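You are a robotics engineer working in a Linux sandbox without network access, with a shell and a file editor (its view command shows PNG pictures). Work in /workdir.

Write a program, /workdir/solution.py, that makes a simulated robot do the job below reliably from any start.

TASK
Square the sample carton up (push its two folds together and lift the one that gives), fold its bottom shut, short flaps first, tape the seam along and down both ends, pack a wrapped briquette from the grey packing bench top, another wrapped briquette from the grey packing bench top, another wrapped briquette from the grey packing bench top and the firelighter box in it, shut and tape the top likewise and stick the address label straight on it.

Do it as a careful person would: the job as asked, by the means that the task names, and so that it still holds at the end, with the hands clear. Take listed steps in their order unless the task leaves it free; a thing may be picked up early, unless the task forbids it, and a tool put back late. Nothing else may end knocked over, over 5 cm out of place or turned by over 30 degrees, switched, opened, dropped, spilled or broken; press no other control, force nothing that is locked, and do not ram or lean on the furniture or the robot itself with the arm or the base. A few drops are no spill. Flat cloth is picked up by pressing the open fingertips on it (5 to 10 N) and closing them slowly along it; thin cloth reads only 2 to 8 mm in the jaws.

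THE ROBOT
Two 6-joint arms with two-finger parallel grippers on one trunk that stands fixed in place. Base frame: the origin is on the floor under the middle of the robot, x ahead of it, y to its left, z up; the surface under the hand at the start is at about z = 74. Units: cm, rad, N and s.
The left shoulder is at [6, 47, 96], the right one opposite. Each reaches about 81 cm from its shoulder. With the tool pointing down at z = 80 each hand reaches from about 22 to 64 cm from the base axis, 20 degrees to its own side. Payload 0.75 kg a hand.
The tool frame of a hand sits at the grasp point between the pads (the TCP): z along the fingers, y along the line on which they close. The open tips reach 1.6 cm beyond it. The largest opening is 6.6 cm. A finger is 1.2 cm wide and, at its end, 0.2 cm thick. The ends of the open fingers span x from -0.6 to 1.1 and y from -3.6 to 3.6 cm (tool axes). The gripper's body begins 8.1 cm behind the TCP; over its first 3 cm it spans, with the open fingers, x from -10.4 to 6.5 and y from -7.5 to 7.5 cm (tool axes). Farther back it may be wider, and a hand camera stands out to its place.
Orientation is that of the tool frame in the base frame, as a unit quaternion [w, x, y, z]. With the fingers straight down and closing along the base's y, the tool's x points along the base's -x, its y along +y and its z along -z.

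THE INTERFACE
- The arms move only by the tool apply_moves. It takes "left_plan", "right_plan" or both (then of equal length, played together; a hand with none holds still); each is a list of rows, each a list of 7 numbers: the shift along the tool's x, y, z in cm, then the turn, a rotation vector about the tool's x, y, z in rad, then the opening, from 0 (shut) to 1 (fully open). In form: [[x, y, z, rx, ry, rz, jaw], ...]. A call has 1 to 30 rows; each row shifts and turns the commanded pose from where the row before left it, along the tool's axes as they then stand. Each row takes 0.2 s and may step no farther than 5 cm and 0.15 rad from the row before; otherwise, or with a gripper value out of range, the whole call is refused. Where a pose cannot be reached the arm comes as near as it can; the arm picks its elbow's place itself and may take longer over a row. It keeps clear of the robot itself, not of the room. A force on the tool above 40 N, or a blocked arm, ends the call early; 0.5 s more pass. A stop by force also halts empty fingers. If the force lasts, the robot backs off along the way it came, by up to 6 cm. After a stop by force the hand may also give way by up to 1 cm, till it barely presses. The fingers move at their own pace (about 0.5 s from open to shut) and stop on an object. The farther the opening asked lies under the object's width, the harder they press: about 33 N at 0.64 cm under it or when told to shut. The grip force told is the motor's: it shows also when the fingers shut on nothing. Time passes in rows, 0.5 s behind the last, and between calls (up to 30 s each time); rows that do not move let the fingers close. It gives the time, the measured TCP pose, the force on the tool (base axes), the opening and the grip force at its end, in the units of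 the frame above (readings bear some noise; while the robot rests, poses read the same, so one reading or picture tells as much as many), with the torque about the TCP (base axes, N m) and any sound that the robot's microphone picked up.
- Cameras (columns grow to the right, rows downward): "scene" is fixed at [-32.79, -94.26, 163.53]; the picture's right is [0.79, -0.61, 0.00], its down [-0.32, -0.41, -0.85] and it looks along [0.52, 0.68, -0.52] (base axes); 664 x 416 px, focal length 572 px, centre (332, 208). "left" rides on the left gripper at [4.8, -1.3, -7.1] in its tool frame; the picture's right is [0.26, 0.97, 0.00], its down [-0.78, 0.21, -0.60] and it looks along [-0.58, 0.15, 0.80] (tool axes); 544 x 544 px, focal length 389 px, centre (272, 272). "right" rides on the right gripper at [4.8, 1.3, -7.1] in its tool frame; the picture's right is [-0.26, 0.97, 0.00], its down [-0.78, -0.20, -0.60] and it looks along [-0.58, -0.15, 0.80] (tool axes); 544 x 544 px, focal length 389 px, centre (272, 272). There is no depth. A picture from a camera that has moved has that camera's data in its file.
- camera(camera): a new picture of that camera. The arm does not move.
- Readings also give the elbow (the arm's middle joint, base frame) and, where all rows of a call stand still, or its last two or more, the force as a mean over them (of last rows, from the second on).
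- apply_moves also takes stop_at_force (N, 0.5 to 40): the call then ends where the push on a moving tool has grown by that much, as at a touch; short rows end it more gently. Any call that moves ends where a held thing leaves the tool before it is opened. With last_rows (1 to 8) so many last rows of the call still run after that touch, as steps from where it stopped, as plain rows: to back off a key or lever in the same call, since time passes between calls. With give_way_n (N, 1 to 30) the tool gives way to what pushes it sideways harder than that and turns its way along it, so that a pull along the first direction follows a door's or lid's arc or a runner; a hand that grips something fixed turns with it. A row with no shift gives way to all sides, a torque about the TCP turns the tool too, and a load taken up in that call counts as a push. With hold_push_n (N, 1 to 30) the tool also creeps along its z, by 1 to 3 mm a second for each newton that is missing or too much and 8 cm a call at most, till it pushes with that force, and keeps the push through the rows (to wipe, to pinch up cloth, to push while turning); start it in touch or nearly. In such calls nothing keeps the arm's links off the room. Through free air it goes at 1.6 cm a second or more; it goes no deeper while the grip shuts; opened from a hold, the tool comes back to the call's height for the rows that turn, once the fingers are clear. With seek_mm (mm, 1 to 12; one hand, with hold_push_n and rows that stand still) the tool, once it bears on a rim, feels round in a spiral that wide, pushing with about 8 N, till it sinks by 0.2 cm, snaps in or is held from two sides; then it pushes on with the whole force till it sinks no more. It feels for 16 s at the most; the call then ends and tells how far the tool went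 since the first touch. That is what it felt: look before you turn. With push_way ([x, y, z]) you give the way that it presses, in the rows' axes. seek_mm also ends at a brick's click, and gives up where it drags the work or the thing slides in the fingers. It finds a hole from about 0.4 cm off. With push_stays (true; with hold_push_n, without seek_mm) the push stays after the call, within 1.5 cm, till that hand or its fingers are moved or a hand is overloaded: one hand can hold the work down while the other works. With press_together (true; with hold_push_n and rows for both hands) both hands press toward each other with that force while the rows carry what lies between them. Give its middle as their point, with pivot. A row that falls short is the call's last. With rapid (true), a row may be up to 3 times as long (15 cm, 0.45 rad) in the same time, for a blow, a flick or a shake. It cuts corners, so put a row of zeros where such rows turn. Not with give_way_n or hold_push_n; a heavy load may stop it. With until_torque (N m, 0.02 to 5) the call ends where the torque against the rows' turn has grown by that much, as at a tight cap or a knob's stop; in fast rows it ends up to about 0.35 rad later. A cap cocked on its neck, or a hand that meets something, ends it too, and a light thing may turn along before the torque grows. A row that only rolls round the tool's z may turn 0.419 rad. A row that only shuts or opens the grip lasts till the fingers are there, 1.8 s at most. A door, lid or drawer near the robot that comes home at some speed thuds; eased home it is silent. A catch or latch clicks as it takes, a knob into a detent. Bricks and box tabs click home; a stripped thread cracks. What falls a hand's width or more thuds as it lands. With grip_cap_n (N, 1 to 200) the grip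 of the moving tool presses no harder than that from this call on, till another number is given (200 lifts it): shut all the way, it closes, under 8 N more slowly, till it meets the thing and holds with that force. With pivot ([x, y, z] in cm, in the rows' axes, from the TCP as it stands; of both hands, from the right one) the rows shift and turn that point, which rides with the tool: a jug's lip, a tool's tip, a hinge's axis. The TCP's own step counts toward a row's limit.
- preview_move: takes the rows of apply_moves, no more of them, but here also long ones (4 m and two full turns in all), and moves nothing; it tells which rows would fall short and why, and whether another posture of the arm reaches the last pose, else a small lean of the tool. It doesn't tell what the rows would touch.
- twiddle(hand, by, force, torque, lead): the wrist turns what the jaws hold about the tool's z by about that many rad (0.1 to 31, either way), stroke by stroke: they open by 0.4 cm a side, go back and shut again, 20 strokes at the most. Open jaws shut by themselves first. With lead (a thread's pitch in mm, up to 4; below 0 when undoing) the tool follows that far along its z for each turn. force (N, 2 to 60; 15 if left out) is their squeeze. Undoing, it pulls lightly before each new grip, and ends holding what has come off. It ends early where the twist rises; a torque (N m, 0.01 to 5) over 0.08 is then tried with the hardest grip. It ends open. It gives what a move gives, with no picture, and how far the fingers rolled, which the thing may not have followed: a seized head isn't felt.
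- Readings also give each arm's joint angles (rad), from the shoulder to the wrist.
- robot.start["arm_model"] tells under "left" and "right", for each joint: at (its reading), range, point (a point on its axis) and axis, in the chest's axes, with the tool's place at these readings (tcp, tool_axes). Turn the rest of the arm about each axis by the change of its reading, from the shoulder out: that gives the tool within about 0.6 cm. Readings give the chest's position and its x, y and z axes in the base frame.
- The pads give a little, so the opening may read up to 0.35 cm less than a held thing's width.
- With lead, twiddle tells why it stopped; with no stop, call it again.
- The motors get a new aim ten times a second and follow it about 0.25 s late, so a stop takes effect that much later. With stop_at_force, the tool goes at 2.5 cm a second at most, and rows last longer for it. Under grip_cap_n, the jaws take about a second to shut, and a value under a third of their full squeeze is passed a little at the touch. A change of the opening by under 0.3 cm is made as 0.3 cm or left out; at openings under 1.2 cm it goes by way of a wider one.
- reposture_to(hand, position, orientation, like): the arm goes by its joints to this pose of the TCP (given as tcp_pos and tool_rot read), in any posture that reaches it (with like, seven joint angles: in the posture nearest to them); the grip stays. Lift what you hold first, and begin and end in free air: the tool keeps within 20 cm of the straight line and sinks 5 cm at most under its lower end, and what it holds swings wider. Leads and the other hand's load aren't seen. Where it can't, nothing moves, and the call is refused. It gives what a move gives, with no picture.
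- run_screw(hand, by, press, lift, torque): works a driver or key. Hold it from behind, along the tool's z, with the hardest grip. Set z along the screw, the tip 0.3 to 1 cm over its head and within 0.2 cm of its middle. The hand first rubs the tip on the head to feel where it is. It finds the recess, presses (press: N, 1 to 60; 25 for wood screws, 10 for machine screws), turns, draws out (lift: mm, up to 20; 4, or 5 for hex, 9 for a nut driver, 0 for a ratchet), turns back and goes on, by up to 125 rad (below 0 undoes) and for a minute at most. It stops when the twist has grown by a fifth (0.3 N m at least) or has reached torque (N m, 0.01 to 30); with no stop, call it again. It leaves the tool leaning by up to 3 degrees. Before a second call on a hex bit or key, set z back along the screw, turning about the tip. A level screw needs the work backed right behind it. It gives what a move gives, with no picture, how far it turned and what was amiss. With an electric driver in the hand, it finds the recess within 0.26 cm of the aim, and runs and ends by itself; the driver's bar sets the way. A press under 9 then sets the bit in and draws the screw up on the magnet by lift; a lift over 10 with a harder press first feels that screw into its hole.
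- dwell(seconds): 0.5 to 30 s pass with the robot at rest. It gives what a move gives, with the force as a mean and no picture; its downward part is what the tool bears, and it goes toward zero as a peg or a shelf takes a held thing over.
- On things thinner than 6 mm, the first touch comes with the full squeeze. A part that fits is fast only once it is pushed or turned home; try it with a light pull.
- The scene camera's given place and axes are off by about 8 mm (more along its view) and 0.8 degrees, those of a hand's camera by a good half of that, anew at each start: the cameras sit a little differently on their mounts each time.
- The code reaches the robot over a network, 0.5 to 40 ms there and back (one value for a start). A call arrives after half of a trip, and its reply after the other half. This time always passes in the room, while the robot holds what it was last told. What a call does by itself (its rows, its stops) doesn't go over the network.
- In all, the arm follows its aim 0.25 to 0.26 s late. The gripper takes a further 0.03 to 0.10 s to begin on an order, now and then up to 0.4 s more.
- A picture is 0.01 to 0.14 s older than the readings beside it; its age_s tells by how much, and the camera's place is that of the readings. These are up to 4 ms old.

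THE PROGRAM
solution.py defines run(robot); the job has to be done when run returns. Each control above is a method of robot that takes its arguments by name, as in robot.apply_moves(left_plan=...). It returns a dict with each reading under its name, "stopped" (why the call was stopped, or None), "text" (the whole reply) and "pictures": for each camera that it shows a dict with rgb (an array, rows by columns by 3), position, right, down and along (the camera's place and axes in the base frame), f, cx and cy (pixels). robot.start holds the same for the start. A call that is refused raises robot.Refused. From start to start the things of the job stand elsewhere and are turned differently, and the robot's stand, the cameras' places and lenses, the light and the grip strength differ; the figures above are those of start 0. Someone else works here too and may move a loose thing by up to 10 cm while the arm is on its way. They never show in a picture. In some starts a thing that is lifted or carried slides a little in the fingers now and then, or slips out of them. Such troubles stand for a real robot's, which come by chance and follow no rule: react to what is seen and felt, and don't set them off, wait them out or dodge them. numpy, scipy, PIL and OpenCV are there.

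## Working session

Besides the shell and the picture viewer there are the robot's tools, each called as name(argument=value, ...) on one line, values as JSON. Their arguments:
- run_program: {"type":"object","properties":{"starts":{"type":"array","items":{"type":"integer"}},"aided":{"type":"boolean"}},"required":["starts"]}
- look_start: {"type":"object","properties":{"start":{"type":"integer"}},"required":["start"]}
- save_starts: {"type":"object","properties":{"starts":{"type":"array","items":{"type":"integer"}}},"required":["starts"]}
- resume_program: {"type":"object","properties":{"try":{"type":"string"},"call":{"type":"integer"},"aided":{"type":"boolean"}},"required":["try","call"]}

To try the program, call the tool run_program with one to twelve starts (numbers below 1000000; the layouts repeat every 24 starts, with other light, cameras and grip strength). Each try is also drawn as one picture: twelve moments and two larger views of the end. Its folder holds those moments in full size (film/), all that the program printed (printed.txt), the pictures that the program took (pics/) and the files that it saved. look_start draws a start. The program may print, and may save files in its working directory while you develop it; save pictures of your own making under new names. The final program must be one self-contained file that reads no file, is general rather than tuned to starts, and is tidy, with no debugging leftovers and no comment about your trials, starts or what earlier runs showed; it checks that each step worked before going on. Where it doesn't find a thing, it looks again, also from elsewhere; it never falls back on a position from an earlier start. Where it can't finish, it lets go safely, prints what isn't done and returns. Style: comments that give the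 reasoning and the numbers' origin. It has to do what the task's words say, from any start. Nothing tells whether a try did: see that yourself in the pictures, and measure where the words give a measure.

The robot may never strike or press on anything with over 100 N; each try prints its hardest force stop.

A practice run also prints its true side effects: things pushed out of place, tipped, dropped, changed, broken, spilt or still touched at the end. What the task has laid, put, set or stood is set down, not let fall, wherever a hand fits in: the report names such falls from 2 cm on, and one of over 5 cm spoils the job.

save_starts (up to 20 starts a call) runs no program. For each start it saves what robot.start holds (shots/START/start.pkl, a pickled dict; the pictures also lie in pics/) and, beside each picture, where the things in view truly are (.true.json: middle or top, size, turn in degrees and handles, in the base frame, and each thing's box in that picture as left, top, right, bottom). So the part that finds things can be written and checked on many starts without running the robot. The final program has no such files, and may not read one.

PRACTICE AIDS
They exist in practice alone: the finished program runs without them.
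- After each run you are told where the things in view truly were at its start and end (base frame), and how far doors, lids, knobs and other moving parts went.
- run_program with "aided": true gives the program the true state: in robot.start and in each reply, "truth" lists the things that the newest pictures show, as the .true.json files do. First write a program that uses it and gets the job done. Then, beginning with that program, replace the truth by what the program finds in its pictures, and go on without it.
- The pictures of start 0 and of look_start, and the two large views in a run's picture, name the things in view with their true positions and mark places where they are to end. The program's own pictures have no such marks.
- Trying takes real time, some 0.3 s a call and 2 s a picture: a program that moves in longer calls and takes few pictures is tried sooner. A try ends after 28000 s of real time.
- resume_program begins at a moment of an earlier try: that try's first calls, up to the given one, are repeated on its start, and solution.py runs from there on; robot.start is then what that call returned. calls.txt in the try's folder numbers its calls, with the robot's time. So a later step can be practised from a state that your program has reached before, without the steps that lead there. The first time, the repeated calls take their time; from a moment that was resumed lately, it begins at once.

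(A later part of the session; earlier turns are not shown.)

```bash
cd /workdir && cat src2/e_view.py src2/f_find.py src2/d_things.py
```

```text
# ----------------------------------------------------------------------------------------------
# Pictures: colour classes, a coarse search from above, and a fine fit of outlines
# ----------------------------------------------------------------------------------------------

# Corners of a finger as its own camera sees it (tool frame, y outward from the pad).
FINGER_OUTLINE = vec((-.4, 0, 1.7), (.9, 0, 1.7), (.9, .4, 1.7), (3.2, .4, -4.3), (3.2, 3, -4.3),
                     (3.2, 4.5, -7), (-3, 4.5, -9), (-3, .3, -4.3), (-3, .3, -9), (3, .3, -7.5))
RING = np.array([heading(a) for a in range(0, 360, 20)])


def ramp(value, low, high):
    return np.clip((value - low) / (high - low), 0, 1)


def blurred(picture):
    return cv2.GaussianBlur(picture, (0, 0), 2.5)


# Colour classes, from the logarithms of red over blue (warm), of red over green (red) and of the
# brightness (light), each counted from the grey bench's. Ratios do not change with shade or
# exposure. Warm and red measure 0.55 and 0.2 on card, 1.3 and 0.45 on tape, 1.7 and 0.75 on the
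# firelighter box, 1.1 and 1.0 on the gun's plastic.
COLOURS = {
    "warmth": lambda warm, red, light: warm + red,
    "warm": lambda warm, red, light: ramp(warm, .2, .42),
    "pale": lambda warm, red, light: ramp(warm, .42, .2),
    "card": lambda warm, red, light: ramp(warm, .2, .42) * ramp(warm, 1.1, .85),
    "orange": lambda warm, red, light: ramp(warm, .8, 1.05) * ramp(warm - red, .3, .5),
    "red": lambda warm, red, light: ramp(red, .3, .7) * ramp(warm - red, .65, .35),
    "solid": lambda warm, red, light: np.minimum(ramp(warm, .15, .45) + ramp(light, .1, -1.5), 1),
    "printed": lambda warm, red, light: ramp(blurred(abs(light - blurred(light))), .02, .08),
    "light": lambda warm, red, light: np.clip(light, -1, 1.2),
}


class View:
    """A picture from a hand's camera, and which part of it the robot itself leaves free."""

    def __init__(self, picture, arm, q, gap, other):
        self.arm, self.q, self.gap, self.other = arm, q, gap, other
        self.f, self.centre = picture["f"], vec(picture["cx"], picture["cy"]) - .5
        self.rgb = cv2.GaussianBlur(picture["rgb"].astype(np.float32), (0, 0), .7)
        self.kinds = {}
        self.place()
        self.mask()

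    def place(self):
        self.pose = self.arm.tool(self.q) @ self.arm.camera

    def mask(self, load=True):
        parts = [self.arm.tool(self.q) @ ((FINGER_OUTLINE + self.gap / 2 * Y) * vec(1, side, 1))
                 for side in (1, -1)]
        for centre, radius in zip(self.other[0][0, :None if load else ARM], self.other[1] + .6):
            if (centre - self.pose.p) @ self.pose.z > radius + .5:
                parts.append(Pose(centre, axes(centre - self.pose.p, self.pose.x)) @ (radius * RING))
        self.free = 1 - cv2.dilate(self.covered(parts), np.ones((17, 17), np.uint8))

    def leave_out_right_of(self, y):
        """Mask the rays that pass over a line across the bench."""
        rows, columns = np.indices(self.free.shape)
        rays = np.dstack([columns - self.centre[0], rows - self.centre[1], 0 * rows + self.f])
        self.free[rays @ (np.cross(X, vec(0, y, BENCH) - self.pose.p) @ self.pose.R) < 0] = 0

    def project(self, points):
        local = (points - self.pose.p) @ self.pose.R
        return self.centre + self.f * local[..., :2] / np.maximum(local[..., 2:], .5)

    def sees(self, point):
        column, row = self.project(point).astype(int)
        return 0 <= min(row, column) and max(row, column) < len(self.free) and self.free[row, column]

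    def tones(self):
        red, green, blue = np.log(self.rgb + 6).transpose(2, 0, 1)  # 6 tames the grain in the dark
        return np.array([red - blue, red - green, green])

    def kind(self, colour):
        if colour not in self.kinds:
            warm, red, light = self.tones()
            light -= np.median(light[self.free > 0])  # the cameras expose each picture anew
            self.kinds[colour] = np.float32(
                COLOURS[colour](warm - self.arm.cast[0], red - self.arm.cast[1], light))
        return self.kinds[colour]

    def sample(self, colour, pixels):
        """The colour class at a 2-d array of pixels, and whether they are free."""
        pixels = np.float32(pixels)
        return (cv2.remap(self.kind(colour), pixels, None, cv2.INTER_LINEAR),
                cv2.remap(self.free, pixels, None, cv2.INTER_NEAREST) > 0)

    def covered(self, solids):
        """The pixels that convex solids cover."""
        pixels = np.zeros(self.rgb.shape[:2], np.uint8)
        for solid in solids:
            cv2.fillConvexPoly(pixels, cv2.convexHull(np.int32(self.project(solid).round())), 1)
        return pixels

    def outline(self, solids, colour, reach):
        """Look, within `reach` pixels of the outline of convex solids, for where a colour ends.

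        Gives points of the outline as mixes of the solids' corners, their outward normals, the
        edge's place along these, and the number of points at which it was looked for.
        """
        corners, first, mixes, normals = self.project(np.vstack(solids)), 0, [], []
        for solid in solids:
            own = np.float32(corners[first:first + len(solid)])
            a = first + cv2.convexHull(own, returnPoints=False)[:, 0]
            b, first = np.roll(a, -1), first + len(solid)
            if ((solid - self.pose.p) @ self.pose.z).min() > 1:
                ends = np.r_[0, np.cumsum(norm(corners[b] - corners[a]))]
                k, t = np.divmod(np.interp(np.arange(4, ends[-1], 8), ends, range(len(ends))), 1)
                a, b, pick = a[k.astype(int)], b[k.astype(int)], np.eye(len(corners))
                mixes += list(pick[a] + t[:, None] * (pick[b] - pick[a]))
                normals += list(unit(corners[b] - corners[a])[:, ::-1] * (1, -1))
        mixes, normals = np.array(mixes + [np.zeros(len(corners))]), vec(*normals, (0, 0))
        steps = np.arange(-reach - 3, reach + 3.1, .5)
        lines = (mixes @ corners)[:, None] + steps[:, None] * normals[:, None]
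        value, free = self.sample(colour, lines)
        inside = cv2.remap(self.covered(solids), np.float32(lines), None, cv2.INTER_NEAREST)
        sought = (free[:, abs(steps) <= 3].all(1) & ~inside[:, abs(steps - 4) <= 2].any(1)
                  & ((mixes @ np.vstack(solids))[:, 0] > 18.5))  # the robot's plate hides the rest
        drop = -gaussian_filter1d(value, 2, order=1) * minimum_filter1d(free, 13)
        best = (drop * (1 - .4 * abs(steps) / reach)).argmax(1)
        found = sought & (drop.max(1) > .06)  # a sharp, full step drops by 0.2
        places = (lines[np.arange(len(best)), best] * normals).sum(1)
        return mixes[found], normals[found], places[found], sought.sum()


def fit(views, shape, colour, guess, spread, reaches=(24, 16, 10, 6, 4)):
    """Fit the numbers of shape(numbers), a list of convex solids, to its outlines in the views.

    Gauss-Newton with Cauchy weights; `spread` tells how far each number may be from its guess.
    Also gives the share of the outline that was found in place, and the numbers' uncertainty.
    """
    moved, each = np.zeros(len(guess)), np.eye(len(guess))
    for reach in reaches:
        solids = shape(guess + moved * spread)
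        edges = [view.outline(solids, colour, reach) for view in views]

        def misses(change):
            corners = np.vstack(shape(guess + (moved + change) * spread))
            return np.concatenate([(view.project(mixes @ corners) * normals).sum(1) - places
                                   for view, (mixes, normals, places, _) in zip(views, edges)])

        miss, step = misses(0), 0 * moved
        slopes = np.column_stack([(misses(.01 * e) - miss) / .01 for e in each])
        for width in np.linspace(reach, reach / 5, 8):
            # Neighbouring points err alike, so each counts as good to a few pixels only.
            weighted = slopes.T / (1 + ((miss + slopes @ step) / width) ** 2) / (1 + reach / 3) ** 2
            spreads = np.linalg.inv(weighted @ slopes + each)
            step = -spreads @ (weighted @ miss + moved)
        moved = moved + step
    share = (abs(misses(0)) < 2).sum() / (10 + sum(edge[3] for edge in edges))
    return guess + moved * spread, share, spread * np.sqrt(np.diag(spreads))


# The bench as a map with cells of 0.5 cm.
CELL = .5
MAP = np.stack(np.meshgrid(np.arange(10, 85, CELL), np.arange(-70, 95, CELL), 0, indexing="ij"),
               -1)[:, :, 0]


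def from_above(views, colour, z, unseen=.25):
    """The map of a colour class at height z, each cell mainly from the nearest camera."""
    total, weight = unseen * 1e-9, 1e-9
    for view in views:
        value, free = view.sample(colour, view.project(MAP + z * Z))
        near = free * (MAP[..., 0] > 18) * (30 / norm(MAP + z * Z - view.pose.p)) ** 12
        total, weight = total + near * value, weight + near
    return np.float32(total / weight)


def search(layers, bearings, allowed=1.0):
    """Where a pattern fits best. Gives its score (1 at most), place and bearing.

    Each layer is a map and a pattern(u, v), which is 1 where the map should be high, -1 where
    it should be low and else 0, in the thing's own axes.
    """
    u, v = np.meshgrid(*[np.arange(-26, 26.1, CELL)] * 2, indexing="ij")
    best = (-9, MAP[0, 0], 0)
    for b in bearings:
        score = 0
        for plan, pattern in layers:
            signs = pattern(u * cos(b) + v * sin(b), v * cos(b) - u * sin(b))
            kernel = (signs > 0) / (signs > 0).sum() - (signs < 0) / (signs < 0).sum()
            score = score + cv2.filter2D(plan, -1, np.float32(kernel)) * allowed / len(layers)
        if score.max() > best[0]:
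            best = score.max(), MAP[np.unravel_index(score.argmax(), score.shape)], b
    return best


def patch(half_u, half_v, rim, at=(0, 0), rounded=0.0):
    """The pattern of a rectangle, grown by `rounded`, within a rim of another colour."""
    def pattern(u, v):
        out = np.hypot(np.maximum(abs(u - at[0]) - half_u, 0), np.maximum(abs(v - at[1]) - half_v, 0))
        return 2 * (out <= rounded) - (out < rounded + rim)
    return pattern


def corners_of(box):
    return box[0] @ (box[1] * vec(*itertools.product((-1, 1), repeat=3)))


def flat_carton(x, y, degrees):
    return Carton(Pose((x, y, BENCH + .56), axes(heading(degrees - 90), y=Z)), 2)


def find_flat_carton(views):
    # The carton is always laid out across the bench, with its top flaps away from the packer.
    score, p, b = search([(from_above(views, "card", BENCH + 1), patch(18.5, 12.65, 2.5))],
                         range(30, 151, 3))
    if score < .45:
        raise Trouble("the flat carton is not to be seen")
    return vec(p[0], p[1], b)


def calibrate(arms, views, guess):
    """Fit both arms' errors, and the flat carton's place, to the carton's outlines.

    The spreads are those that the task gives for the cameras' mounts; those of the joints and
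    shoulders are what such fits find.
    """
    spread = np.r_[np.radians([1, .3, .3, 3, 1.5, 2.5]), .5, .5, .25, [.006] * 3, [.5] * 3]

    def shape(numbers):
        for arm, own in zip(arms, numbers[3:].reshape(-1, 15)):
            arm.offset, arm.shift = own[:6], own[6:9]
            arm.camera = Pose(arm.mount.p + own[12:], rot(own[9:12]) @ arm.mount.R)
        for view in views:
            view.place()
        return [corners_of(box) for box in flat_carton(*numbers[:3]).panels()]

    numbers, share, _ = fit(views, shape, "warm", np.r_[guess, np.zeros(15 * len(arms))],
                            np.r_[3, 3, 6, np.tile(spread, len(arms))],
                            (60, 45, 30, 20, 12, 8, 5, 4))
    if share < .6:
        shape(0 * numbers)
        raise Trouble("the pictures of the flat carton do not agree")
    for view in views:
        view.mask()
    return flat_carton(*numbers[:3])


def fit_carton(views, guess):
    """The carton's place, skew and upper flaps, from a near guess; and the share of outline found."""
    def carton(numbers):
        new = guess.moved(vec(*numbers[:2], 0), numbers[2]).skewed(guess.skew + numbers[3])
        if new.up:
            new.flaps[new.up] += numbers[4:]
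        return new

    loose = np.where(guess.flaps[guess.up or TOP] == 90, .1, (15, 8, 15, 8))  # 90 is held shut
    skew = .1 if guess.skew < 3 or guess.up == TOP else 3 if guess.up else 10
    numbers, share, _ = fit(views, lambda n: [corners_of(box) for box in carton(n).panels()], "warm",
                            np.zeros(8), np.r_[2, 2, 8, skew, loose])
    numbers[4:] *= loose > 1
    return carton(numbers), share


def swing_flaps(views, guess):
    """Swing each upper flap to where the carton covers most card and least else in the views."""
    carton = copy.deepcopy(guess)
    worths = [view.free * (view.kind("card") - 3 * view.kind("pale")) for view in views]

    def worth(i, degrees):
        carton.flaps[carton.up][i] = degrees
        solids = [corners_of(box) for box in carton.panels()]
        # A flap in full view sweeps some 300 pixels a degree; a hidden one stays as guessed.
        return (sum(each[view.covered(solids) > 0].sum() for view, each in zip(views, worths))
                - 40 * abs(degrees - guess.flaps[carton.up][i]))

    for i in (0, 2, 1, 3, 0, 2) if carton.up else ():
        angles = [guess.flaps[carton.up][i], *range(-60 if i % 2 == 0 else -12, 85, 6)]
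        carton.flaps[carton.up][i] = max(angles, key=functools.partial(worth, i))
    return carton


def place_carton(views, guess):
    """Shift and turn a guess, by up to 14 cm and 40 degrees, till most of it looks like card."""
    shifts = vec(*itertools.product(np.arange(-14, 15), np.arange(-14, 15), [0]))
    best = -1, guess
    for degrees in range(-40, 41, 5):
        points = guess.moved(0, degrees).points()[None] + shifts[:, None]
        seen = [view.sample("warm", view.project(points)) for view in views]
        score = sum(np.where(free, value, .8).mean(1) for value, free in seen)
        if score.max() > best[0]:
            best = score.max(), guess.moved(shifts[score.argmax()], degrees)
    return best[1]


class Kind:
    """How a kind of thing is found, and the room it takes, in its own frame at height z.

    marks: (colour, height, pattern) for the search; solids, colour: for the fit of its outline;
    boxes: pairs of opposite corners, while it lies; spheres, width: while it is in the jaws.
    """

    def __init__(self, z, marks, bearings, solids, colour, boxes=(), spheres=(), width=0.0):
        self.z, self.marks, self.bearings = z, marks, bearings
        self.solids, self.colour, self.boxes = solids, colour, boxes
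        self.spheres, self.width = vec(*spheres), width

    def blocks(self, pose):
        return [block(pose, *corners) for corners in self.boxes]

    def refine(self, views, p, degrees):
        views = sorted(views, key=lambda view: not view.sees(p) or norm(view.pose.p - p) / 999)[:4]
        numbers, share, _ = fit(views, lambda n: [flat(n, n[2], self.z) @ s for s in self.solids],
                                self.colour, vec(p[0], p[1], degrees), vec(1, 1, 8), (12, 8, 5, 4))
        return flat(numbers, numbers[2], self.z), share

    def find(self, views, allowed):
        layers = [(from_above(views, colour, z), pattern) for colour, z, pattern in self.marks]
        for _ in range(4):
            score, p, degrees = search(layers, self.bearings, allowed)
            if score < .36:
                break
            pose, share = self.refine(views, p + self.z * Z, degrees)
            if share > .25 and score + share > .8:
                return pose
            allowed = allowed & (norm(MAP - p) > 4)
        return None


def brick(low, high):
    return corners_of(block(Pose(), low, high))


BRIQUETTE = Kind(BENCH + 1.9, [("card", 76.4, patch(4.6, 1.6, 1.5)), ("solid", 76, patch(6, 1.9, 1.5))],
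                 range(0, 180, 10),
                 [np.vstack([r * RING[:, ::-1] + u * X
                             for u, r in ((-5.9, 1.4), (-4.7, 1.9), (4.7, 1.9), (5.9, 1.4))])],
                 "solid", [((-6, -1.9, -1.9), (6, 1.9, 1.9))],
                 [(u, 0, 0, 1.9) for u in np.linspace(-4.1, 4.1, 4)], 3.64)
# The box has a dark stripe down one side of its top, which looks like shade; the rest is fitted.
FIRELIGHTERS = Kind(BENCH + 1.5, [("orange", 77, patch(4.5, 1.7, 1.5, (0, .8))), ("printed", 77, patch(4.5, 2.5, 2))],
                    range(0, 360, 10),
                    [vec(*[(u, v, w) for u in (-4.5, 4.5)
                           for v, w in ((-.95, 1.5), (2.5, 1.5), (2.5, -1.5), (.6, -1.5))])],
                    "orange", [((-4.5, -2.5, -1.5), (4.5, 2.5, 1.5))],
                    [(u, v, 0, 1.5) for u in (-3, -1, 1, 3) for v in (-1, 1)], 4.92)
# The gun lies on its side: x runs from the handle's middle to the head, y toward the tape roll.
TAPE_GUN = Kind(BENCH + 2.9, [("red", 78, patch(6.3, 1.1, 1.5, (.3, 0))),
                              ("red", 79.3, patch(0, 0, 1.5, (13.2, 2.5), 3.75))],
                range(-180, 180, 6),
                [brick((-5.75, -.95, -1.55), (7, .95, 1.55)), 3.63 * RING + vec(12.95, 2.7, 2.4)],
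                "red", [((-6, -1.2, -2), (8, 1.2, 2)), ((7.8, -3, -2.9), (18.6, 7.8, 2.9)),
                        ((17, -4.9, -2.9), (24.3, 2, 2.6))],
                [*[(u, 0, 0, 2.3) for u in (-4, -1, 2)],
                 *[(13.3 + 2.6 * u, 2.4 + 2.6 * v, 0, 3.6) for u, v, _ in RING[::3]],
                 *[(u, v, w, 1.4) for u, v in ((23, -3.6), (21, -1.5), (19.5, -3)) for w in (-1.6, 1.6)]],
                2.16)
# The label lies on its dark feeder, and its -x end stands out over the feeder's front.
LABEL = Kind(BENCH + 7.5, [("light", 81.5, patch(5.7, 3.8, 2))], range(-85, 86, 6),
             [brick((-5.7, -3.8, -.02), (5.7, 3.8, 0))],
             "light", [((-3.5, -6, -7.5), (8.5, 6, 0)), ((-5.7, -3.8, -.3), (0, 3.8, .1))],
             [(u, v, w, 2) for u, w in ((-1.5, -1.5), (3, -4.5)) for v in (-2, 2)])
STUCK_LABEL = Kind(BENCH + 2 * LID, [("pale", BENCH + 2 * LID, patch(5.7, 3.8, 1))], range(0, 180, 6),
                   LABEL.solids, "pale")
GOODS = ["first briquette", "second briquette", "third briquette", "firelighter box"]
KINDS = {"tape gun": TAPE_GUN, "label": LABEL, GOODS[3]: FIRELIGHTERS,
         **dict.fromkeys(GOODS[:3], BRIQUETTE)}


def fit_held_gun(view, tool, in_hand):
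    """The gun's pose in the tool frame, from the outline of its tape roll, roller and handle.

    Between the pads it can slide and turn in their plane, and twist a little.
    """
    def pose(numbers):
        return Pose((numbers[0], 0, numbers[1]), about(Z, numbers[3]) @ about(Y, numbers[2])) @ in_hand

    tape = np.vstack([radius * RING + vec(u, v, w) for w in (-2.4, 2.4)
                      for radius, u, v in ((5.5, 12.95, 2.7), (1.15, 23.1, -3.7))])
    numbers, share, _ = fit([view], lambda n: [tool @ pose(n) @ s for s in (tape, TAPE_GUN.solids[0])],
                            "warm", np.zeros(4), vec(.7, .5, 6, 3), (40, 24, 16, 10, 6, 4))
    if share < .35:
        raise Trouble("the tape gun does not sit in the hand as it should")
    return pose(numbers)


def taped(views, lid):
    """Whether tape lies over the whole seam, and from its ends at least 3.5 cm down the walls.

    Its gloss can wash out its colour, so it is only asked to differ from the card beside it.
    """
    faces = [(Z, np.outer(np.linspace(-10, 10, 20), X))]
    faces += [(side * X, side * (LENGTH / 2 + BOARD) * X - np.outer(np.linspace(1.2, 3.5, 6), Z))
              for side in (-1, 1)]
    across = vec(-.9, -.3, .3, .9, -6, -5, 5, 6)[:, None, None] * Y
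    for normal, line in faces:
        points, found = lid @ (line + across), np.zeros(len(line), bool)
        for view in views:
            warmth, free = view.sample("warmth", view.project(points))
            if unit(view.pose.p - points[0, 0]) @ lid.R @ normal > .15 and free[4:].any():
                found |= free[:4].all(0) & (abs(warmth[:4].mean(0) - np.median(warmth[4:][free[4:]])) > .12)
        if found.mean() < .8:
            return False
    return True


def away_from(boxes, distance, z=BENCH + 1):
    """The cells of the map that are at least so far from the boxes."""
    return box_distance(MAP + z * Z, boxes) > distance


def find_room(views):
    """The bench's front edge, the map's cells where things may lie, and the fixed things."""
    # A wooden bench with other work adjoins on the right, and a wall 119 cm to the left of that.
    wood = np.median(from_above(views, "warm", BENCH, 1)[36:90], axis=0) > .5
    right = MAP[0, np.argmin(np.convolve(wood, np.ones(20))[19:] > 0), 1]
    along = MAP[0, :, 1] - right
    light = from_above(views, "light", BENCH, 0)
    rise = np.roll(light, -2, axis=0) - np.roll(light, 2, axis=0)
    edge = np.median(rise[20:52, abs(along - 50) < 50], axis=1)  # the floor before it is dark
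    front = MAP[20 + edge.argmax(), 0, 0] + .5 if edge.max() > .3 else 18.0
    # The leaflet is 42 cm wide and leans back by 28 degrees from a bright, straight foot.
    _, p, degrees = search([(ramp(rise, .1, .3), patch(.8, 21, 2))], range(-16, 17, 2),
                           (abs(MAP[..., 0] - front - 41) < 14) & (abs(along - 65) < 35))
    foot = flat(p, degrees)
    usable = (abs(along - 60) < 58) & away_from([block(foot, (0, -30, 0), (50, 30, 9))], 1.5)
    return front, usable, {
        "leaflet": [block(foot @ Pose(R=about(Y, 28)), (0, -22, 0), (16, 22, 30.5))],
        "room": [block(Pose(), (0, -150, 0), (150, right - 2, 90)),
                 block(Pose(), (-50, right + 118, 0), (150, 150, 250)),
                 block(Pose(), (front + 59, -150, 0), (150, 150, 250))]}


# ----------------------------------------------------------------------------------------------
# The things of the job. Their sizes were measured in calibrated hand pictures.
# ----------------------------------------------------------------------------------------------

LENGTH, WIDTH, BOARD = 22.0, 15.0, 0.3  # the carton's inside, and its card
LONG_HINGE, SHORT_HINGE = 5.1, 4.7  # from the middle of the walls to the flaps' creases
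LID = 5.25  # and to the outside of the shut flaps
FLAP = 7.55
BOTTOM, TOP = -1, 1


class Carton:
    """x runs along the seams, z toward the top, from the middle. Walls 0 and 2 are the long ones.

    As the flat carton lies, wall 0 is on the bench and x points to the left fold.
    """

    def __init__(self, pose, skew):
        self.pose, self.skew = pose, skew  # skew: degrees between the walls at the two folds
        self.flaps = {end: np.zeros(4) for end in (BOTTOM, TOP)}  # degrees inward

    def wall(self, i):
        """The frame in the middle of a wall's inner face (y inward), and its half sizes."""
        a, b = LENGTH / 2 * X, WIDTH / 2 * heading(180 - self.skew)
        middle, along = ((-b, a), (a, b), (b, -a), (-a, -b))[i]
        frame = self.pose @ Pose(middle, axes(Z, x=along))
        return frame, norm(along), SHORT_HINGE if i % 2 else LONG_HINGE

    def flap(self, end, i, degrees=None):
        """The frame on a flap's crease: z out along the flap, y to its inner side."""
        frame, _, hinge = self.wall(i)
        a = self.flaps[end][i] if degrees is None else degrees
        return frame @ Pose(end * hinge * Z, axes((0, sin(a), end * cos(a)), x=end * X))

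    def panels(self):
        boxes = []
        for i in range(4):
            frame, half, hinge = self.wall(i)
            boxes.append(block(frame, (-half, -BOARD, -hinge), (half, 0, hinge)))
            boxes += [block(self.flap(end, i), (BOARD - half, -BOARD, 0), (half - BOARD, 0, FLAP))
                      for end in (BOTTOM, TOP)]
        return boxes

    def points(self):
        grid = vec(*itertools.product(np.linspace(-1, 1, 5), [0], (-1, 0, 1)))
        return np.vstack([frame @ (half * grid) for frame, half in self.panels()])

    def at(self, pose):
        other = copy.deepcopy(self)
        other.pose = pose
        return other

    def moved(self, shift, degrees):
        return self.at(Pose(self.pose.p + shift, about(Z, degrees) @ self.pose.R))

    def skewed(self, skew):
        """Lying on a wall, its middle rises with the skew."""
        other = self.at(self.pose + (not self.up) * WIDTH / 2 * (sin(skew) - sin(self.skew)) * Z)
        other.skew = skew
        return other

    @property
    def up(self):
        """The end that is uppermost, or 0 while the carton lies on a wall."""
        return round(self.pose.z[2])

    @property
    def lid(self):
        """The upright frame in the middle of the upper end's seam, once that is shut."""
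        return Pose(self.pose.p + LID * Z, axes(Z, x=self.pose.x))
```

```bash
cd /workdir && cat src2/c_bot.py src2/h_ways.py
```

```text
# ----------------------------------------------------------------------------------------------
# Both arms: checked moves among the known things
# ----------------------------------------------------------------------------------------------

# The robot's own plate (front edge and top triangulated from hand pictures), the arms' feet on
# it, and the camera pole.
PLATE = 17.7
ROBOT_BODY = [block(Pose(), (-30, -62, 70), (PLATE, 62, 83.6)),
              block(Pose(), (-2, 39, 83), (14, 55, 93)), block(Pose(), (-2, -55, 83), (14, -39, 93)),
              block(Pose(), (1, 42, 93), (11, 52, 101)), block(Pose(), (1, -52, 93), (11, -42, 101)),
              block(Pose(), (-30, -8, 83), (-6, 8, 170))]


class Mover:
    def __init__(self, robot):
        self.robot, self.reply = robot, robot.start
        self.arms = {hand: Arm(hand) for hand in HANDS}
        self.world = {"bench": [block(Pose(), (0, -150, 0), (150, 150, BENCH))], "robot": ROBOT_BODY}
        self.heard = ""  # the sounds of the last move
        self.random = np.random.default_rng(0)

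    # -- readings

    def joints(self, hand):
        return np.delete(np.array(self.reply[hand + "_joint angles"], float), 2)

    def where(self, hand):
        return self.arms[hand].tool(self.joints(hand))

    def aim(self, hand):
        return self.arms[hand].tool()

    def opening(self, hand):
        return self.reply[hand + "_finger_gap"]

    # -- commands

    def settle(self, hand, q=None, push=np.zeros(6)):
        """Send the arm to q (or where it is) by an absolute command, so that its aim is known."""
        arm = self.arms[hand]
        q = self.joints(hand) if q is None else q
        command = q - arm.sag(q, push)
        pose = arm.tool(command, true=False)
        x, y, z, w = Rotation.from_matrix(pose.R).as_quat()
        with contextlib.suppress(self.robot.Refused):  # then it is as near there as it can come
            self.reply = self.robot.reposture_to(hand=hand, position=pose.p.tolist(),
                                                 orientation=[w, x, y, z],
                                                 like=np.insert(command, 2, 0).tolist())
        arm.q, arm.push, arm.sent, arm.trend = q, push, pose, np.zeros(6)

    def play(self, paths, rest=0):
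        """Run {hand: (joint rows, gaps, pushes)} and then `rest` still rows."""
        first, count = 0, max(len(path[0]) for path in paths.values()) + rest
        self.heard = ""
        while first < count:
            plans = {}
            for hand, (Q, gaps, pushes) in paths.items():
                arm, rows = self.arms[hand], []
                for i in np.minimum(np.arange(first, min(first + 30, count)), len(Q) - 1):
                    arm.trend = np.clip(arm.trend + (Q[i] - arm.q) / .003, -1, 1)
                    arm.q, arm.gap, arm.push = Q[i], float(gaps[i]), pushes[i]
                    command = arm.q - arm.sag(arm.q, arm.push) + DEAD_BAND * arm.trend
                    pose = arm.tool(command, true=False)
                    row, arm.sent = arm.sent.inv() @ pose, pose
                    rows.append([*row.p.tolist(), *rotvec(row.R).tolist(), arm.gap / OPEN])
                plans[hand + "_plan"] = rows
            self.reply = self.robot.apply_moves(**plans)
            self.heard += str(self.reply.get("heard", ""))
            if self.reply["stopped"]:
                for hand, arm in self.arms.items():  # a stop makes both aim where they stand
                    arm.q, arm.push = self.joints(hand), np.zeros(6)
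                    arm.sent = arm.tool(arm.q - arm.sag(arm.q), true=False)
                raise Trouble(self.reply["stopped"])
            # The robot gives up on a row that rolls a nearly straight wrist. Going there by the
            # joints gets past it.
            short = [re.search(r"\d+", str(note)) for key, note in self.reply.items()
                     if "out of reach" in key]
            first += int(short[0].group()) + 1 if short else 30
            for hand, (Q, _, pushes) in paths.items() if short else ():
                i = min(first, len(Q)) - 1
                self.settle(hand, Q[i], pushes[i])

    def aims(self, hand, way):
        """A way may be a pose, an aim or a list of them; a gap holds till the next is given."""
        gap, full = self.arms[hand].gap, []
        for point in way if isinstance(way, list) else [way]:
            point = copy.copy(point) if isinstance(point, Aim) else Aim(point)
            gap = point.gap = gap if point.gap is None else point.gap
            full.append(point)
        return full

    def go(self, step=2.0, turn=0.1, rest=0, **ways):
        """Move in straight lines through the given aims, `step` cm and `turn` rad a row."""
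        for hand, way in ways.items():
            ways[hand] = self.aims(hand, self.aim(hand)) + self.aims(hand, way)
            ways[hand][0].push = self.arms[hand].push
        paths, cuts = {}, 1
        for hand, (P, R, gaps, pushes) in interpolate(ways, step, turn).items():
            Q = self.arms[hand].solve(P, R, self.arms[hand].q[3])
            if joint_room(Q[1:]) < -0.2:
                raise Trouble(f"the {hand} arm cannot reach along its way")
            paths[hand] = np.clip(Q, JOINT_LOW + .01, JOINT_HIGH - .01), gaps, pushes
            cuts = np.maximum(cuts, np.ceil(np.abs(np.diff(Q, axis=0)).max(1) / .2))
        times = np.r_[0, np.cumsum(cuts)]  # no joint is to turn by more than 0.2 rad in a row
        self.play({hand: [interp1d(times, column, axis=0)(np.arange(1, times[-1] + 1))
                          for column in path] for hand, path in paths.items()}, rest)

    def grip(self, hand, gap):
        arm = self.arms[hand]
        self.play({hand: ([arm.q], [gap], [arm.push])}, rest=3)
        return self.opening(hand)

    def lag(self, hand):
        return self.aim(hand).p - self.where(hand).p

    def needed_force(self, hand, most):
        """The force that the hand should be told to exert, to make good most of its lag."""
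        arm = self.arms[hand]
        give = [arm.tool(arm.q + arm.sag(arm.q) - arm.sag(arm.q, np.r_[newton, 0, 0, 0])).p - arm.tool().p
                for newton in (X, Y, Z)]
        # 0.15 cm/N is added, so that friction does not call for much force where the arm is stiff.
        force = arm.push[:3] + .8 * np.linalg.solve(give + .15 * np.eye(3), self.lag(hand))
        return force * most / max(norm(force), most)

    # -- planning

    def hull(self, hand, Q=None, gaps=None):
        arm = self.arms[hand]
        gaps = self.opening(hand) if gaps is None or len(arm.load) else gaps
        return arm.spheres(arm.q if Q is None else Q, gaps)

    def clearance(self, hull, other=None, touch=(), poke=(), ignore=()):
        """For each row, the room round an arm.

        Fingers and load may meet the things in `touch`, the fingertips alone those in `poke`.
        """
        centres, radii = hull
        room, n = np.full(len(centres), 99.0), np.arange(len(radii))
        for name, boxes in self.world.items():
            if name not in ignore:
                part = ((n >= FINGERS) & (n < ARM) if name in touch else
                        (n != 0) & (n != len(FINGER)) if name in poke else n)
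                wide = radii + 1.7 * (name == "robot") * (n < ARM)  # it keeps that far from itself
                room = np.minimum(room, (box_distance(centres[:, part], boxes) - wide[part]).min(1))
        if other is not None:
            apart = norm(centres[:, :, None] - other[0][:, None]) - radii[:, None] - other[1]
            room = np.minimum(room, apart.min((1, 2)) - 1)  # the robot keeps about 1 cm itself
        return room

    def rate(self, ways, beat=-99.0, **kinds):
        """Least room (cm) along ways that are played together, and the joint angles along them.

        A joint's room counts as 1 cm for each 0.05 rad. Of equally good postures the one nearer
        to the present one wins. Ways that cannot `beat` a given room are not looked at in full.
        """
        rows = interpolate({hand: self.aims(hand, way) for hand, way in ways.items()}, 2.5, .2)
        room, paths = 99.0, {}
        for hand, (P, R, *_) in rows.items():
            arm = self.arms[hand]
            both = [arm.solve(P, R, flip=flip) for flip in (1, -1)]
            paths[hand] = max(both, key=lambda Q: min(joint_room(Q), .2) - .003 * norm(Q[0] - arm.q))
            room = min(room, 20 * joint_room(paths[hand]), wrist_room(paths[hand]))
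        other = None
        for hand, Q in paths.items():
            if room > beat:
                hull = self.hull(hand, Q, rows[hand][2])
                room, other = min(room, self.clearance(hull, other, **kinds).min()), hull
        return room, paths

    def roomiest(self, options, make, enough=1.5, need=0.0, **kinds):
        """The first option whose ways, make(*option), have enough room, or else the roomiest.

        Gives the room and the option, which is None if none has what is needed.
        """
        most, best = need, None
        for option in options:
            room = self.rate(make(*option), beat=most, **kinds)[0]
            if room > most:
                most, best = room, option
            if room >= enough:
                break
        return most, best

    def choose(self, what, *args, **kinds):
        best = self.roomiest(*args, **kinds)[1]
        if best is None:
            raise Trouble(f"there is no room to {what}")
        return best

    def plan(self, what, options, make, *limits, **kinds):
        return make(*self.choose(what, options, make, *limits, **kinds))

    @contextlib.contextmanager
    def keeping_out(self, *boxes):
        self.world["kept free"] = list(boxes)
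        try:
            yield
        finally:
            del self.world["kept free"]

    def choose_pair(self, what, options, make, enough=1.5, need=0.0, **kinds):
        """An option for each hand's way, make(hand, *option), such that the two go together."""
        options = list(options)
        good = [sorted(options, key=lambda o: -min(enough, self.rate({hand: make(hand, *o)}, need,
                                                                     **kinds)[0]))[:5]
                for hand in HANDS]
        pair = self.choose(what, itertools.product(*good),
                           lambda *two: {hand: make(hand, *o) for hand, o in zip(HANDS, two)},
                           enough, need, **kinds)
        return dict(zip(HANDS, pair))

    def route(self, hand, goal, gap, margin):
        """Postures from here to the goal, joined by clear straight lines in joint space."""
        start, other = self.arms[hand].q, self.hull(OTHER[hand])
        ends = np.array([start, goal])
        tight = self.clearance(self.hull(hand, ends, gap), other) - .15

        def clear(a, b):
            Q = np.linspace(a, b, int(norm((b - a) * vec(55, 55, 45, 18, 25, 14)) / 2) + 2)
            # The robot is given poses, so it cannot be told to roll a straight wrist.
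            if np.abs(Q[:, 4]).min() < .15 and abs(b[3] - a[3]) > abs(b[4] - a[4]) + .05:
                return False
            # Near its ends a route need only be as clear as they are.
            need = np.minimum(margin, (tight + 4 * norm(Q[:, None] - ends)).min(1))
            return bool((self.clearance(self.hull(hand, Q, gap), other) >= need).all())

        if clear(start, goal):
            return [start, goal]
        trees = [[start]], [[goal]]  # each entry is a route from that tree's root
        for n in range(500):
            # Detours begin small and lean upward (shoulder back), where the free air is.
            spread = min(1, .15 + n / 100)
            via = start + self.random.uniform() * (goal - start)
            via += spread * self.random.normal((0, -.4, -.2, 0, 0, 0), (.4, .35, .4, .8, .7, .8))
            via = np.clip(via, JOINT_LOW + vec(1.2, .5, .5, .1, .1, .1), JOINT_HIGH - .1)
            joined = []
            for tree in trees:
                for branch in sorted(tree, key=lambda b: norm(b[-1] - via) + .2 * len(b))[:2]:
                    if clear(branch[-1], via):
                        tree.append(branch + [via])
                        joined.append(branch)
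                        break
            if len(joined) == 2:
                points, k = joined[0] + [via] + joined[1][::-1], 1
                while k < len(points) - 1:
                    if clear(points[k - 1], points[k + 1]):
                        del points[k]
                    else:
                        k += 1
                return points
        return None

    def travel(self, hand, goal, gap=None):
        """Go through free air to a posture, easing in and out so that the arm does not swing."""
        arm = self.arms[hand]
        gap = arm.gap if gap is None else gap
        margin = 4.5 if len(arm.load) else 2.5  # a load may have turned in the fingers
        route, rows = functools.partial(self.route, hand, goal, max(gap, self.opening(hand))), []
        points = route(margin) or route(1)
        if not points:
            raise Trouble(f"the {hand} arm finds no clear way")
            P, R = arm.chain(np.linspace(a, b, 21))[:2]
            turn = Rotation.from_matrix(R[:-1].transpose(0, 2, 1) @ R[1:]).magnitude().max()
            n = max(20 * norm(np.diff(P, axis=0)).max() / 4, 20 * turn / .125,
                    np.abs(b - a).max() / .15)  # within a row's 5 cm and 0.15 rad
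            steps = np.r_[.4, np.ones(math.ceil(max(n - .8, 0))), .4]
            rows += [a + (b - a) * t for t in np.cumsum(steps) / steps.sum()]
        self.play({hand: (rows, [gap] * len(rows), np.zeros((len(rows), 6)))})
        if np.abs(self.joints(hand) - goal).max() > .05:
            self.settle(hand, goal)

    def retreat(self, hand):
        """Draw a hand straight out of a tight place, the way that gains most room."""
        here, other = self.aim(hand), self.hull(OTHER[hand])
        if self.clearance(self.hull(hand), other)[0] < 1:
            def gain(shift):
                path = self.arms[hand].solve(here.p + np.outer((.2, .5, 1), shift),
                                             np.array([here.R] * 3), self.arms[hand].q[3])
                room = self.clearance(self.hull(hand, path), other)
                return np.minimum(room, 2).sum() + min(0, 200 * joint_room(path))

            ways = [-here.z, Z, Z - here.z, self.arms[hand].shoulder - here.p] + [Z + heading(b) for b in range(0, 360, 60)]
            self.go(**{hand: here + max(5 * unit(ways), key=gain)})

    def park(self, hand):
        self.retreat(hand)
        self.travel(hand, vec(.25, -.3, 1.75, 0, 1.65, 0))  # high up, before its own shoulder

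    def begin(self, ways):
        """Bring the hands to the first poses of their ways. An idle hand makes way."""
        paths = self.rate(ways, beat=99)[1]

        def room(hand):
            path = paths[hand] if len(ways) == 1 else paths[hand][0]
            return self.clearance(self.hull(hand, path), self.hull(OTHER[hand]), ignore=self.world).min()

        for n, hand in enumerate(sorted(ways, key=room, reverse=True)):
            if n == 0 and room(hand) < 4 and not self.arms[OTHER[hand]].push.any():
                self.park(OTHER[hand])
            self.retreat(hand)
            self.travel(hand, paths[hand][0], self.aims(hand, ways[hand])[0].gap)

    def follow(self, ways, **how):
        self.begin(ways)
        self.go(**{hand: way[1:] for hand, way in ways.items()}, **how)

    def wait(self, seconds):
        self.reply = self.robot.dwell(seconds=seconds)


# ----------------------------------------------------------------------------------------------
# Ways of the hands on the carton. All angles are in degrees.
# ----------------------------------------------------------------------------------------------

BALL = FINGER[0, :3] * vec(1, 0, 1)  # the middle of the shut fingertips' round end
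TOE, HEEL = vec(-.3, 0, 1.6), vec(.8, 0, 1.6)  # the tips' edges; the heel is on the camera's side


def lean(toward, degrees):
    """Tool axes with the fingers leaning from straight down, and the camera underneath."""
    return axes(toward * sin(degrees) - Z * cos(degrees), y=np.cross(Z, toward))


def poke(point, toward, degrees, roll, force=(0, 0, 0)):
    """The aim that has the shut fingertips at a point.

    Hard presses are made with the tips edge-on: pressed flatwise, a thin tip catches in the card.
    """
    return Aim(placed(lean(heading(toward), degrees) @ about(Z, roll), BALL, point), 0, force)


def squaring_ways(carton, *first_leans):
    """Each hand sets both fingertips against a fold; the right fold is the one that gives.

    The creases keep only a little over half of a bend, so the carton is rocked onto its lower
    crease and pushed on to its stop at 135 degrees. Each stage is the skew, then (along, up, lean) for each
    hand. The fingers taper by 20 degrees, so at that lean their side is upright.
    """
    def rocked(skew, rock, left, right, spare=.2):
        return (skew, (LENGTH * (cos(rock) - .5) + spare, LENGTH * sin(rock) + .2, left),
                (-LENGTH / 2 - WIDTH * cos(skew - rock) - spare, WIDTH * sin(skew - rock) - .7, right))

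    fold, up = LENGTH / 2 + WIDTH / 2 * cos(carton.skew), max(WIDTH * sin(carton.skew) - .7, -.2)
    stop = (fold + .6, -.15, 0)
    stages = [(180, (fold + .9, 5, 0), (-fold - 1.2, up + 5, 0)), (180, stop, (-fold - 1.2, up, 0)),
              (5, stop, (-16, -.2, 0)), (20, stop, (-14.9, 6, 0)), (36, stop, (-13.9, 9.5, 0)),
              rocked(53, 8, 30, 18), rocked(80, 18, 40, 30), rocked(100, 23, 48, 35),
              rocked(116, 26, 48, 35), rocked(126, 36, 50, 40),
              *[rocked(90 + rock, rock, 52, 45) for rock in (44, 51, 41, 25)],
              rocked(100, 10, 50, 40), rocked(92, 2, 50, 40, 2.5), rocked(98, 8, 50, 40, 4)]
    stages = [stage for stage in stages if stage[0] > 1.3 * carton.skew]
    if carton.skew > 40:  # half open already: it has to be squeezed before it can be rocked
        stages.insert(2, rocked(carton.skew + 12, 0, 30, 18))
    middle, x = flat(carton.pose.p, 0).p + .35 * Z, carton.pose.x
    return {hand: [Aim(placed(lean(-side * x, max(tilt, first)), TOE,
                              middle + along * x + up * Z), OPEN)
                   for along, up, tilt in (stage[side] for stage in stages)]
            for hand, side, first in zip(HANDS, (1, -1), first_leans)}


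def turning_way(carton, goal, degrees, hand, spin_, first, last):
    """One hand's part in lifting the carton between its short walls and rolling it to `goal`.

    The open fingertips press with 10 N, enough for the packed carton's 4.5 N. They stand `spin_`
    round from the walls' level, and rock on the wall from the `first` slope to the `last`, which
    keeps the hand above the bench at both ends.
    """
    side, start, up = 1 if hand == "left" else -1, carton.pose, about(X, spin_) @ Z
    rest, outline = rotvec(goal.R @ (start.R @ about(X, degrees)).T), carton.at(Pose()).points()

    def hold(pose, t, out=0.0, force=0):
        slope = first + (last - first) * t
        R = axes(-side * X * cos(slope) - up * sin(slope), x=-up)
        on_wall = placed(R, TOE if slope > 0 else HEEL, side * (LENGTH / 2 + BOARD + out) * X)
        return Aim(pose @ on_wall, OPEN, -side * force * pose.x)

    way = [hold(start, 0, 2.5), hold(start, 0), hold(start, 0, force=10)]
    for t in np.linspace(0, 1, max(abs(degrees) // 15, 2) + 1):
        pose = Pose(start.p + (goal.p - start.p) * t, rot(rest * t) @ start.R @ about(X, degrees * t))
        lift = BENCH + 1.7 - (pose @ outline)[:, 2].min()
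        if abs(degrees) > 90:  # the gripper's mount swings through underneath
            lift = max(lift, BENCH + 14 * min(1, 1.5 - t) - pose.p[2])
        way.append(hold(pose + lift * Z, t, force=10))
    return way + [hold(goal, 1, force=10), hold(goal, 1), hold(goal, 1, 2.5)]


def short_flap_way(carton, i, most, roll):
    """Push a short flap in, halfway up, and follow it back. The hand steepens as the flap dips."""
    inward = bearing(carton.wall(i)[0].y)
    way = [poke(carton.flap(carton.up, i, a) @ (0, -.8, 4), inward, np.interp(a, (0, most), (50, 151 - most)), roll)
           for a in (-25, 0, 20, 45, 70, 90, 101, most, 101, 90, 70, 50)]
    return way + [way[-1].pose.back(4) + 3 * Z]


def crease_way(carton, i, way_round, stages):
    """The jaws astride a short wall, the inner one on its flap. Stages: (inward, up, opening).

    Leaning by 11 degrees lifts the gripper's mount over the long flap.
    """
    frame = carton.wall(i)[0]
    R = axes(-Z, y=way_round * frame.y) @ about(Y, -11)
    crease = frame.p + SHORT_HINGE * Z - 1.6 * unit(R[:, 0] * vec(1, 1, 0))
    return [Aim(placed(R, (TOE + HEEL) / 2, crease + inward * frame.y + up * Z), gap)
            for inward, up, gap in stages]


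def hook(carton, i, way, degrees, slant, roll, force=0):
    """The shut fingers lie over a long flap's edge to draw it in (way 1) or out (-1).

    They meet an upright flap with their slope, so that part of the force goes down into the bench
    and the light carton does not slide. `slant` turns them in that slope's plane.
    """
    ahead, bent = way * carton.wall(i)[0].y, way * degrees
    slope = min(np.interp(bent, (-24, 0, 50, 90), (20, 38, 38, 22)), 38 if way > 0 else 25)
    tilt, between = slope - 20, max(slope - bent, 0)  # the fingers taper by 20 degrees
    R = about(ahead * cos(slope) - Z * sin(slope), slant) @ lean(-ahead, tilt) @ about(Z, roll)
    flap = carton.flap(carton.up, i, degrees)
    off = .65 + (FLAP - 5.8) * math.tan(math.radians(min(between, 52)))
    point = flap @ (0, -BOARD / 2 - way * off, 5.8) - 5.5 * carton.pose.x  # where both hands reach
    return Aim(placed(R, BALL, point), 0, force * (way * flap.y * cos(between) - flap.z * sin(between)))


def hook_way(carton, i, goal, slant, roll):
    now, way = carton.flaps[carton.up][i], np.sign(goal)
    aims = [hook(carton, i, way, a, slant, roll) for a in np.linspace(now, goal, 9)]
    behind = aims[0].pose - 1.8 * way * carton.wall(i)[0].y
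    return [Aim(behind + 4 * Z, 0), behind, *aims, aims[-1].pose + 8 * Z]


def pinch_way(carton, i, degrees, height, roll):
    """The jaws take a long flap, opposite to where `hook` meets the other one, and press it down."""
    flap, x = carton.flap(carton.up, i), carton.pose.x
    R = axes(x * sin(degrees) - flap.z * cos(degrees), y=np.cross(flap.z, x)) @ about(Z, roll)
    return [Aim(placed(R, BALL, flap @ (0, -BOARD / 2, height + up) - 5.5 * x), gap, -force * Z)
            for up, gap, force in ((5, 4, 0), (0, 4, 0), (0, 4, 0), *[(0, 0, 0)] * 4, (0, 0, 20))]


def packing_ways(lid, n, hold, way_round):
    """The goods go side by side across the floor, which leaves the short flaps room to dip.

    Upright, the gripper's rail fits only over the middle 6 cm. So the briquettes go down there and
    are swung along the floor, each pushing the one before on. Stages: (along, up, roll).
    """
    down, there = (((2, 3.5, 0), (5.5, 2.6, 20)), ((-1.5, 3.2, 0), (3.8, 2.6, 10)),
                   ((-3.5, 3.2, -8), (-.3, 2.3, 0)), ((-5.8, 4, -20), (-5.8, 3, -20)))[n]
    return {"left": [Aim(lid @ Pose((along, 0, up - 2 * LID), about(Y, -roll) @ about(Z, way_round)) @ hold.pose, 0)
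                     for along, up, roll in ((down[0], 20, down[2]), down, there)]}


# The gun is held across the handle, next to its head, which is as near as the fingers get to its
# weight (3.5 N). The roller's radius is 1.15 cm.
GUN_HOLD = Aim(Pose((6, 0, 1), lean(-X, -3)), 5.5)
GUN_ROLLER, GUN_MIDDLE = vec(23.1, -3.7, 0), vec(11.5, 1, 0)
# The roller's tracks, as (along the seam, above its height on the lid, the gun's tilt ahead, force
# along, force up). Tape sticks from about 5 N on. Unrolling it makes the roller trail by over 1 cm,
# so it is lifted well past each edge before it presses again. Each leg ends with such a new press.
END = LENGTH / 2 + BOARD + 1.15
READY = ((9, 7, 28, 0, 0),)
TO_FAR_WALL = ((10, 0, 15, 1.5, -7), (13.5, 0, 18, 1.5, -2), (14.5, .5, 30, 1, 0), (14, .5, 72, 1, 0),
               (13.6, -2.9, 75, 0, -1), (END, -2.9, 75, 0, -1), (END, -2.9, 75, -5.5, -1))
TACK = (((8, 3.5, 35, 0, 0), (-1, 4, 25, 0, 0), (-1, 0, 25, 0, 0), (-1, 0, 25, 0, -7)), TO_FAR_WALL)
STRIP = (((8, 3.5, 35, 0, 0), (0, 4, 25, 0, 0), (-13, 5, -5, 0, 0), (-14.7, 4, -35, 0, 0), (-14.2, -6.1, -35, 0, 0), (-END, -6.1, -35, 0, 0),
          (-END, -6.1, -35, 5.5, 0)),
         ((-END, -1.6, -35, 5.5, 1), (-12.6, -1.6, -35, 0, 1), (-12.8, 1.6, -20, 0, 1), (-9.3, 1.3, 5, 1, 0),
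          (-9.3, 0, 5, 1, 0), (-9.3, 0, 5, 1, -7)), TO_FAR_WALL)
TAIL = -5.9  # the roller's height that gives the leaflet's 5 cm of tape down the far wall
AWAY = ((16, TAIL, 45, 0, 0), (20, 9, 45, 0, 0))


def gun_way(lid, in_hand, track):
    """The left hand's way for a track of the roller; in_hand is the gun's pose in the tool frame."""
    way = []
    for along, up, tilt, push, lift in track:
        gun = placed(about(lid.y, tilt) @ axes(lid.y, x=-Z), GUN_ROLLER, lid @ (along, 0, up + 1.15))
        tool = gun @ in_hand.inv()
        aim = Aim(tool, 0, push * lid.x + lift * Z, in_hand @ GUN_ROLLER)
        aim.push += Aim(tool, 0, 3.5 * Z, in_hand @ GUN_MIDDLE).push
        # The pads twist by 3.5 degrees for each N m.
        aim.pose = tool.turned(about(lid.y, .035 * aim.push[3:] @ lid.y), tool.p)
        way.append(aim)
    return way


def nip(label, way_round, swing, along=0.0, up=0.0, slope=20, gap=None):
    """The fingertips above and below a label's pose, 1 cm in from its end.

    `swing` turns the hand in the plane of its pads, which makes no difference to the label.
    """
    R = axes(label.x * cos(slope) - Z * sin(slope), y=way_round * Z) @ about(Y, way_round * swing)
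    return Aim(placed(R, (TOE + HEEL) / 2, label @ (along - 4.7, 0, up)), gap)


def peeling_way(*how):
    return [nip(*how, -2.5, 1.1, 24, 3), nip(*how, 0, 0, 23),
            *[nip(*how, *at, gap=0) for at in ((0, 2.5), (-1, 4), (-3, 6), (-5, 9))]]


def laying_way(*how):
    """The label hangs by 34 degrees, so its far end sticks first; the hand swings down round that."""
    return [*[nip(*how, *at, gap=0) for at in
              ((1.7, 10), (1.7, 6.5), (1.5, 5), (.7, 3.5, 22), (.2, 2, 25), (0, 1, 27))],
            *[nip(*how, *at, 27, 1.2) for at in ((0, 1.3), (-5.3, 1.3), (-6, 5))]]
```

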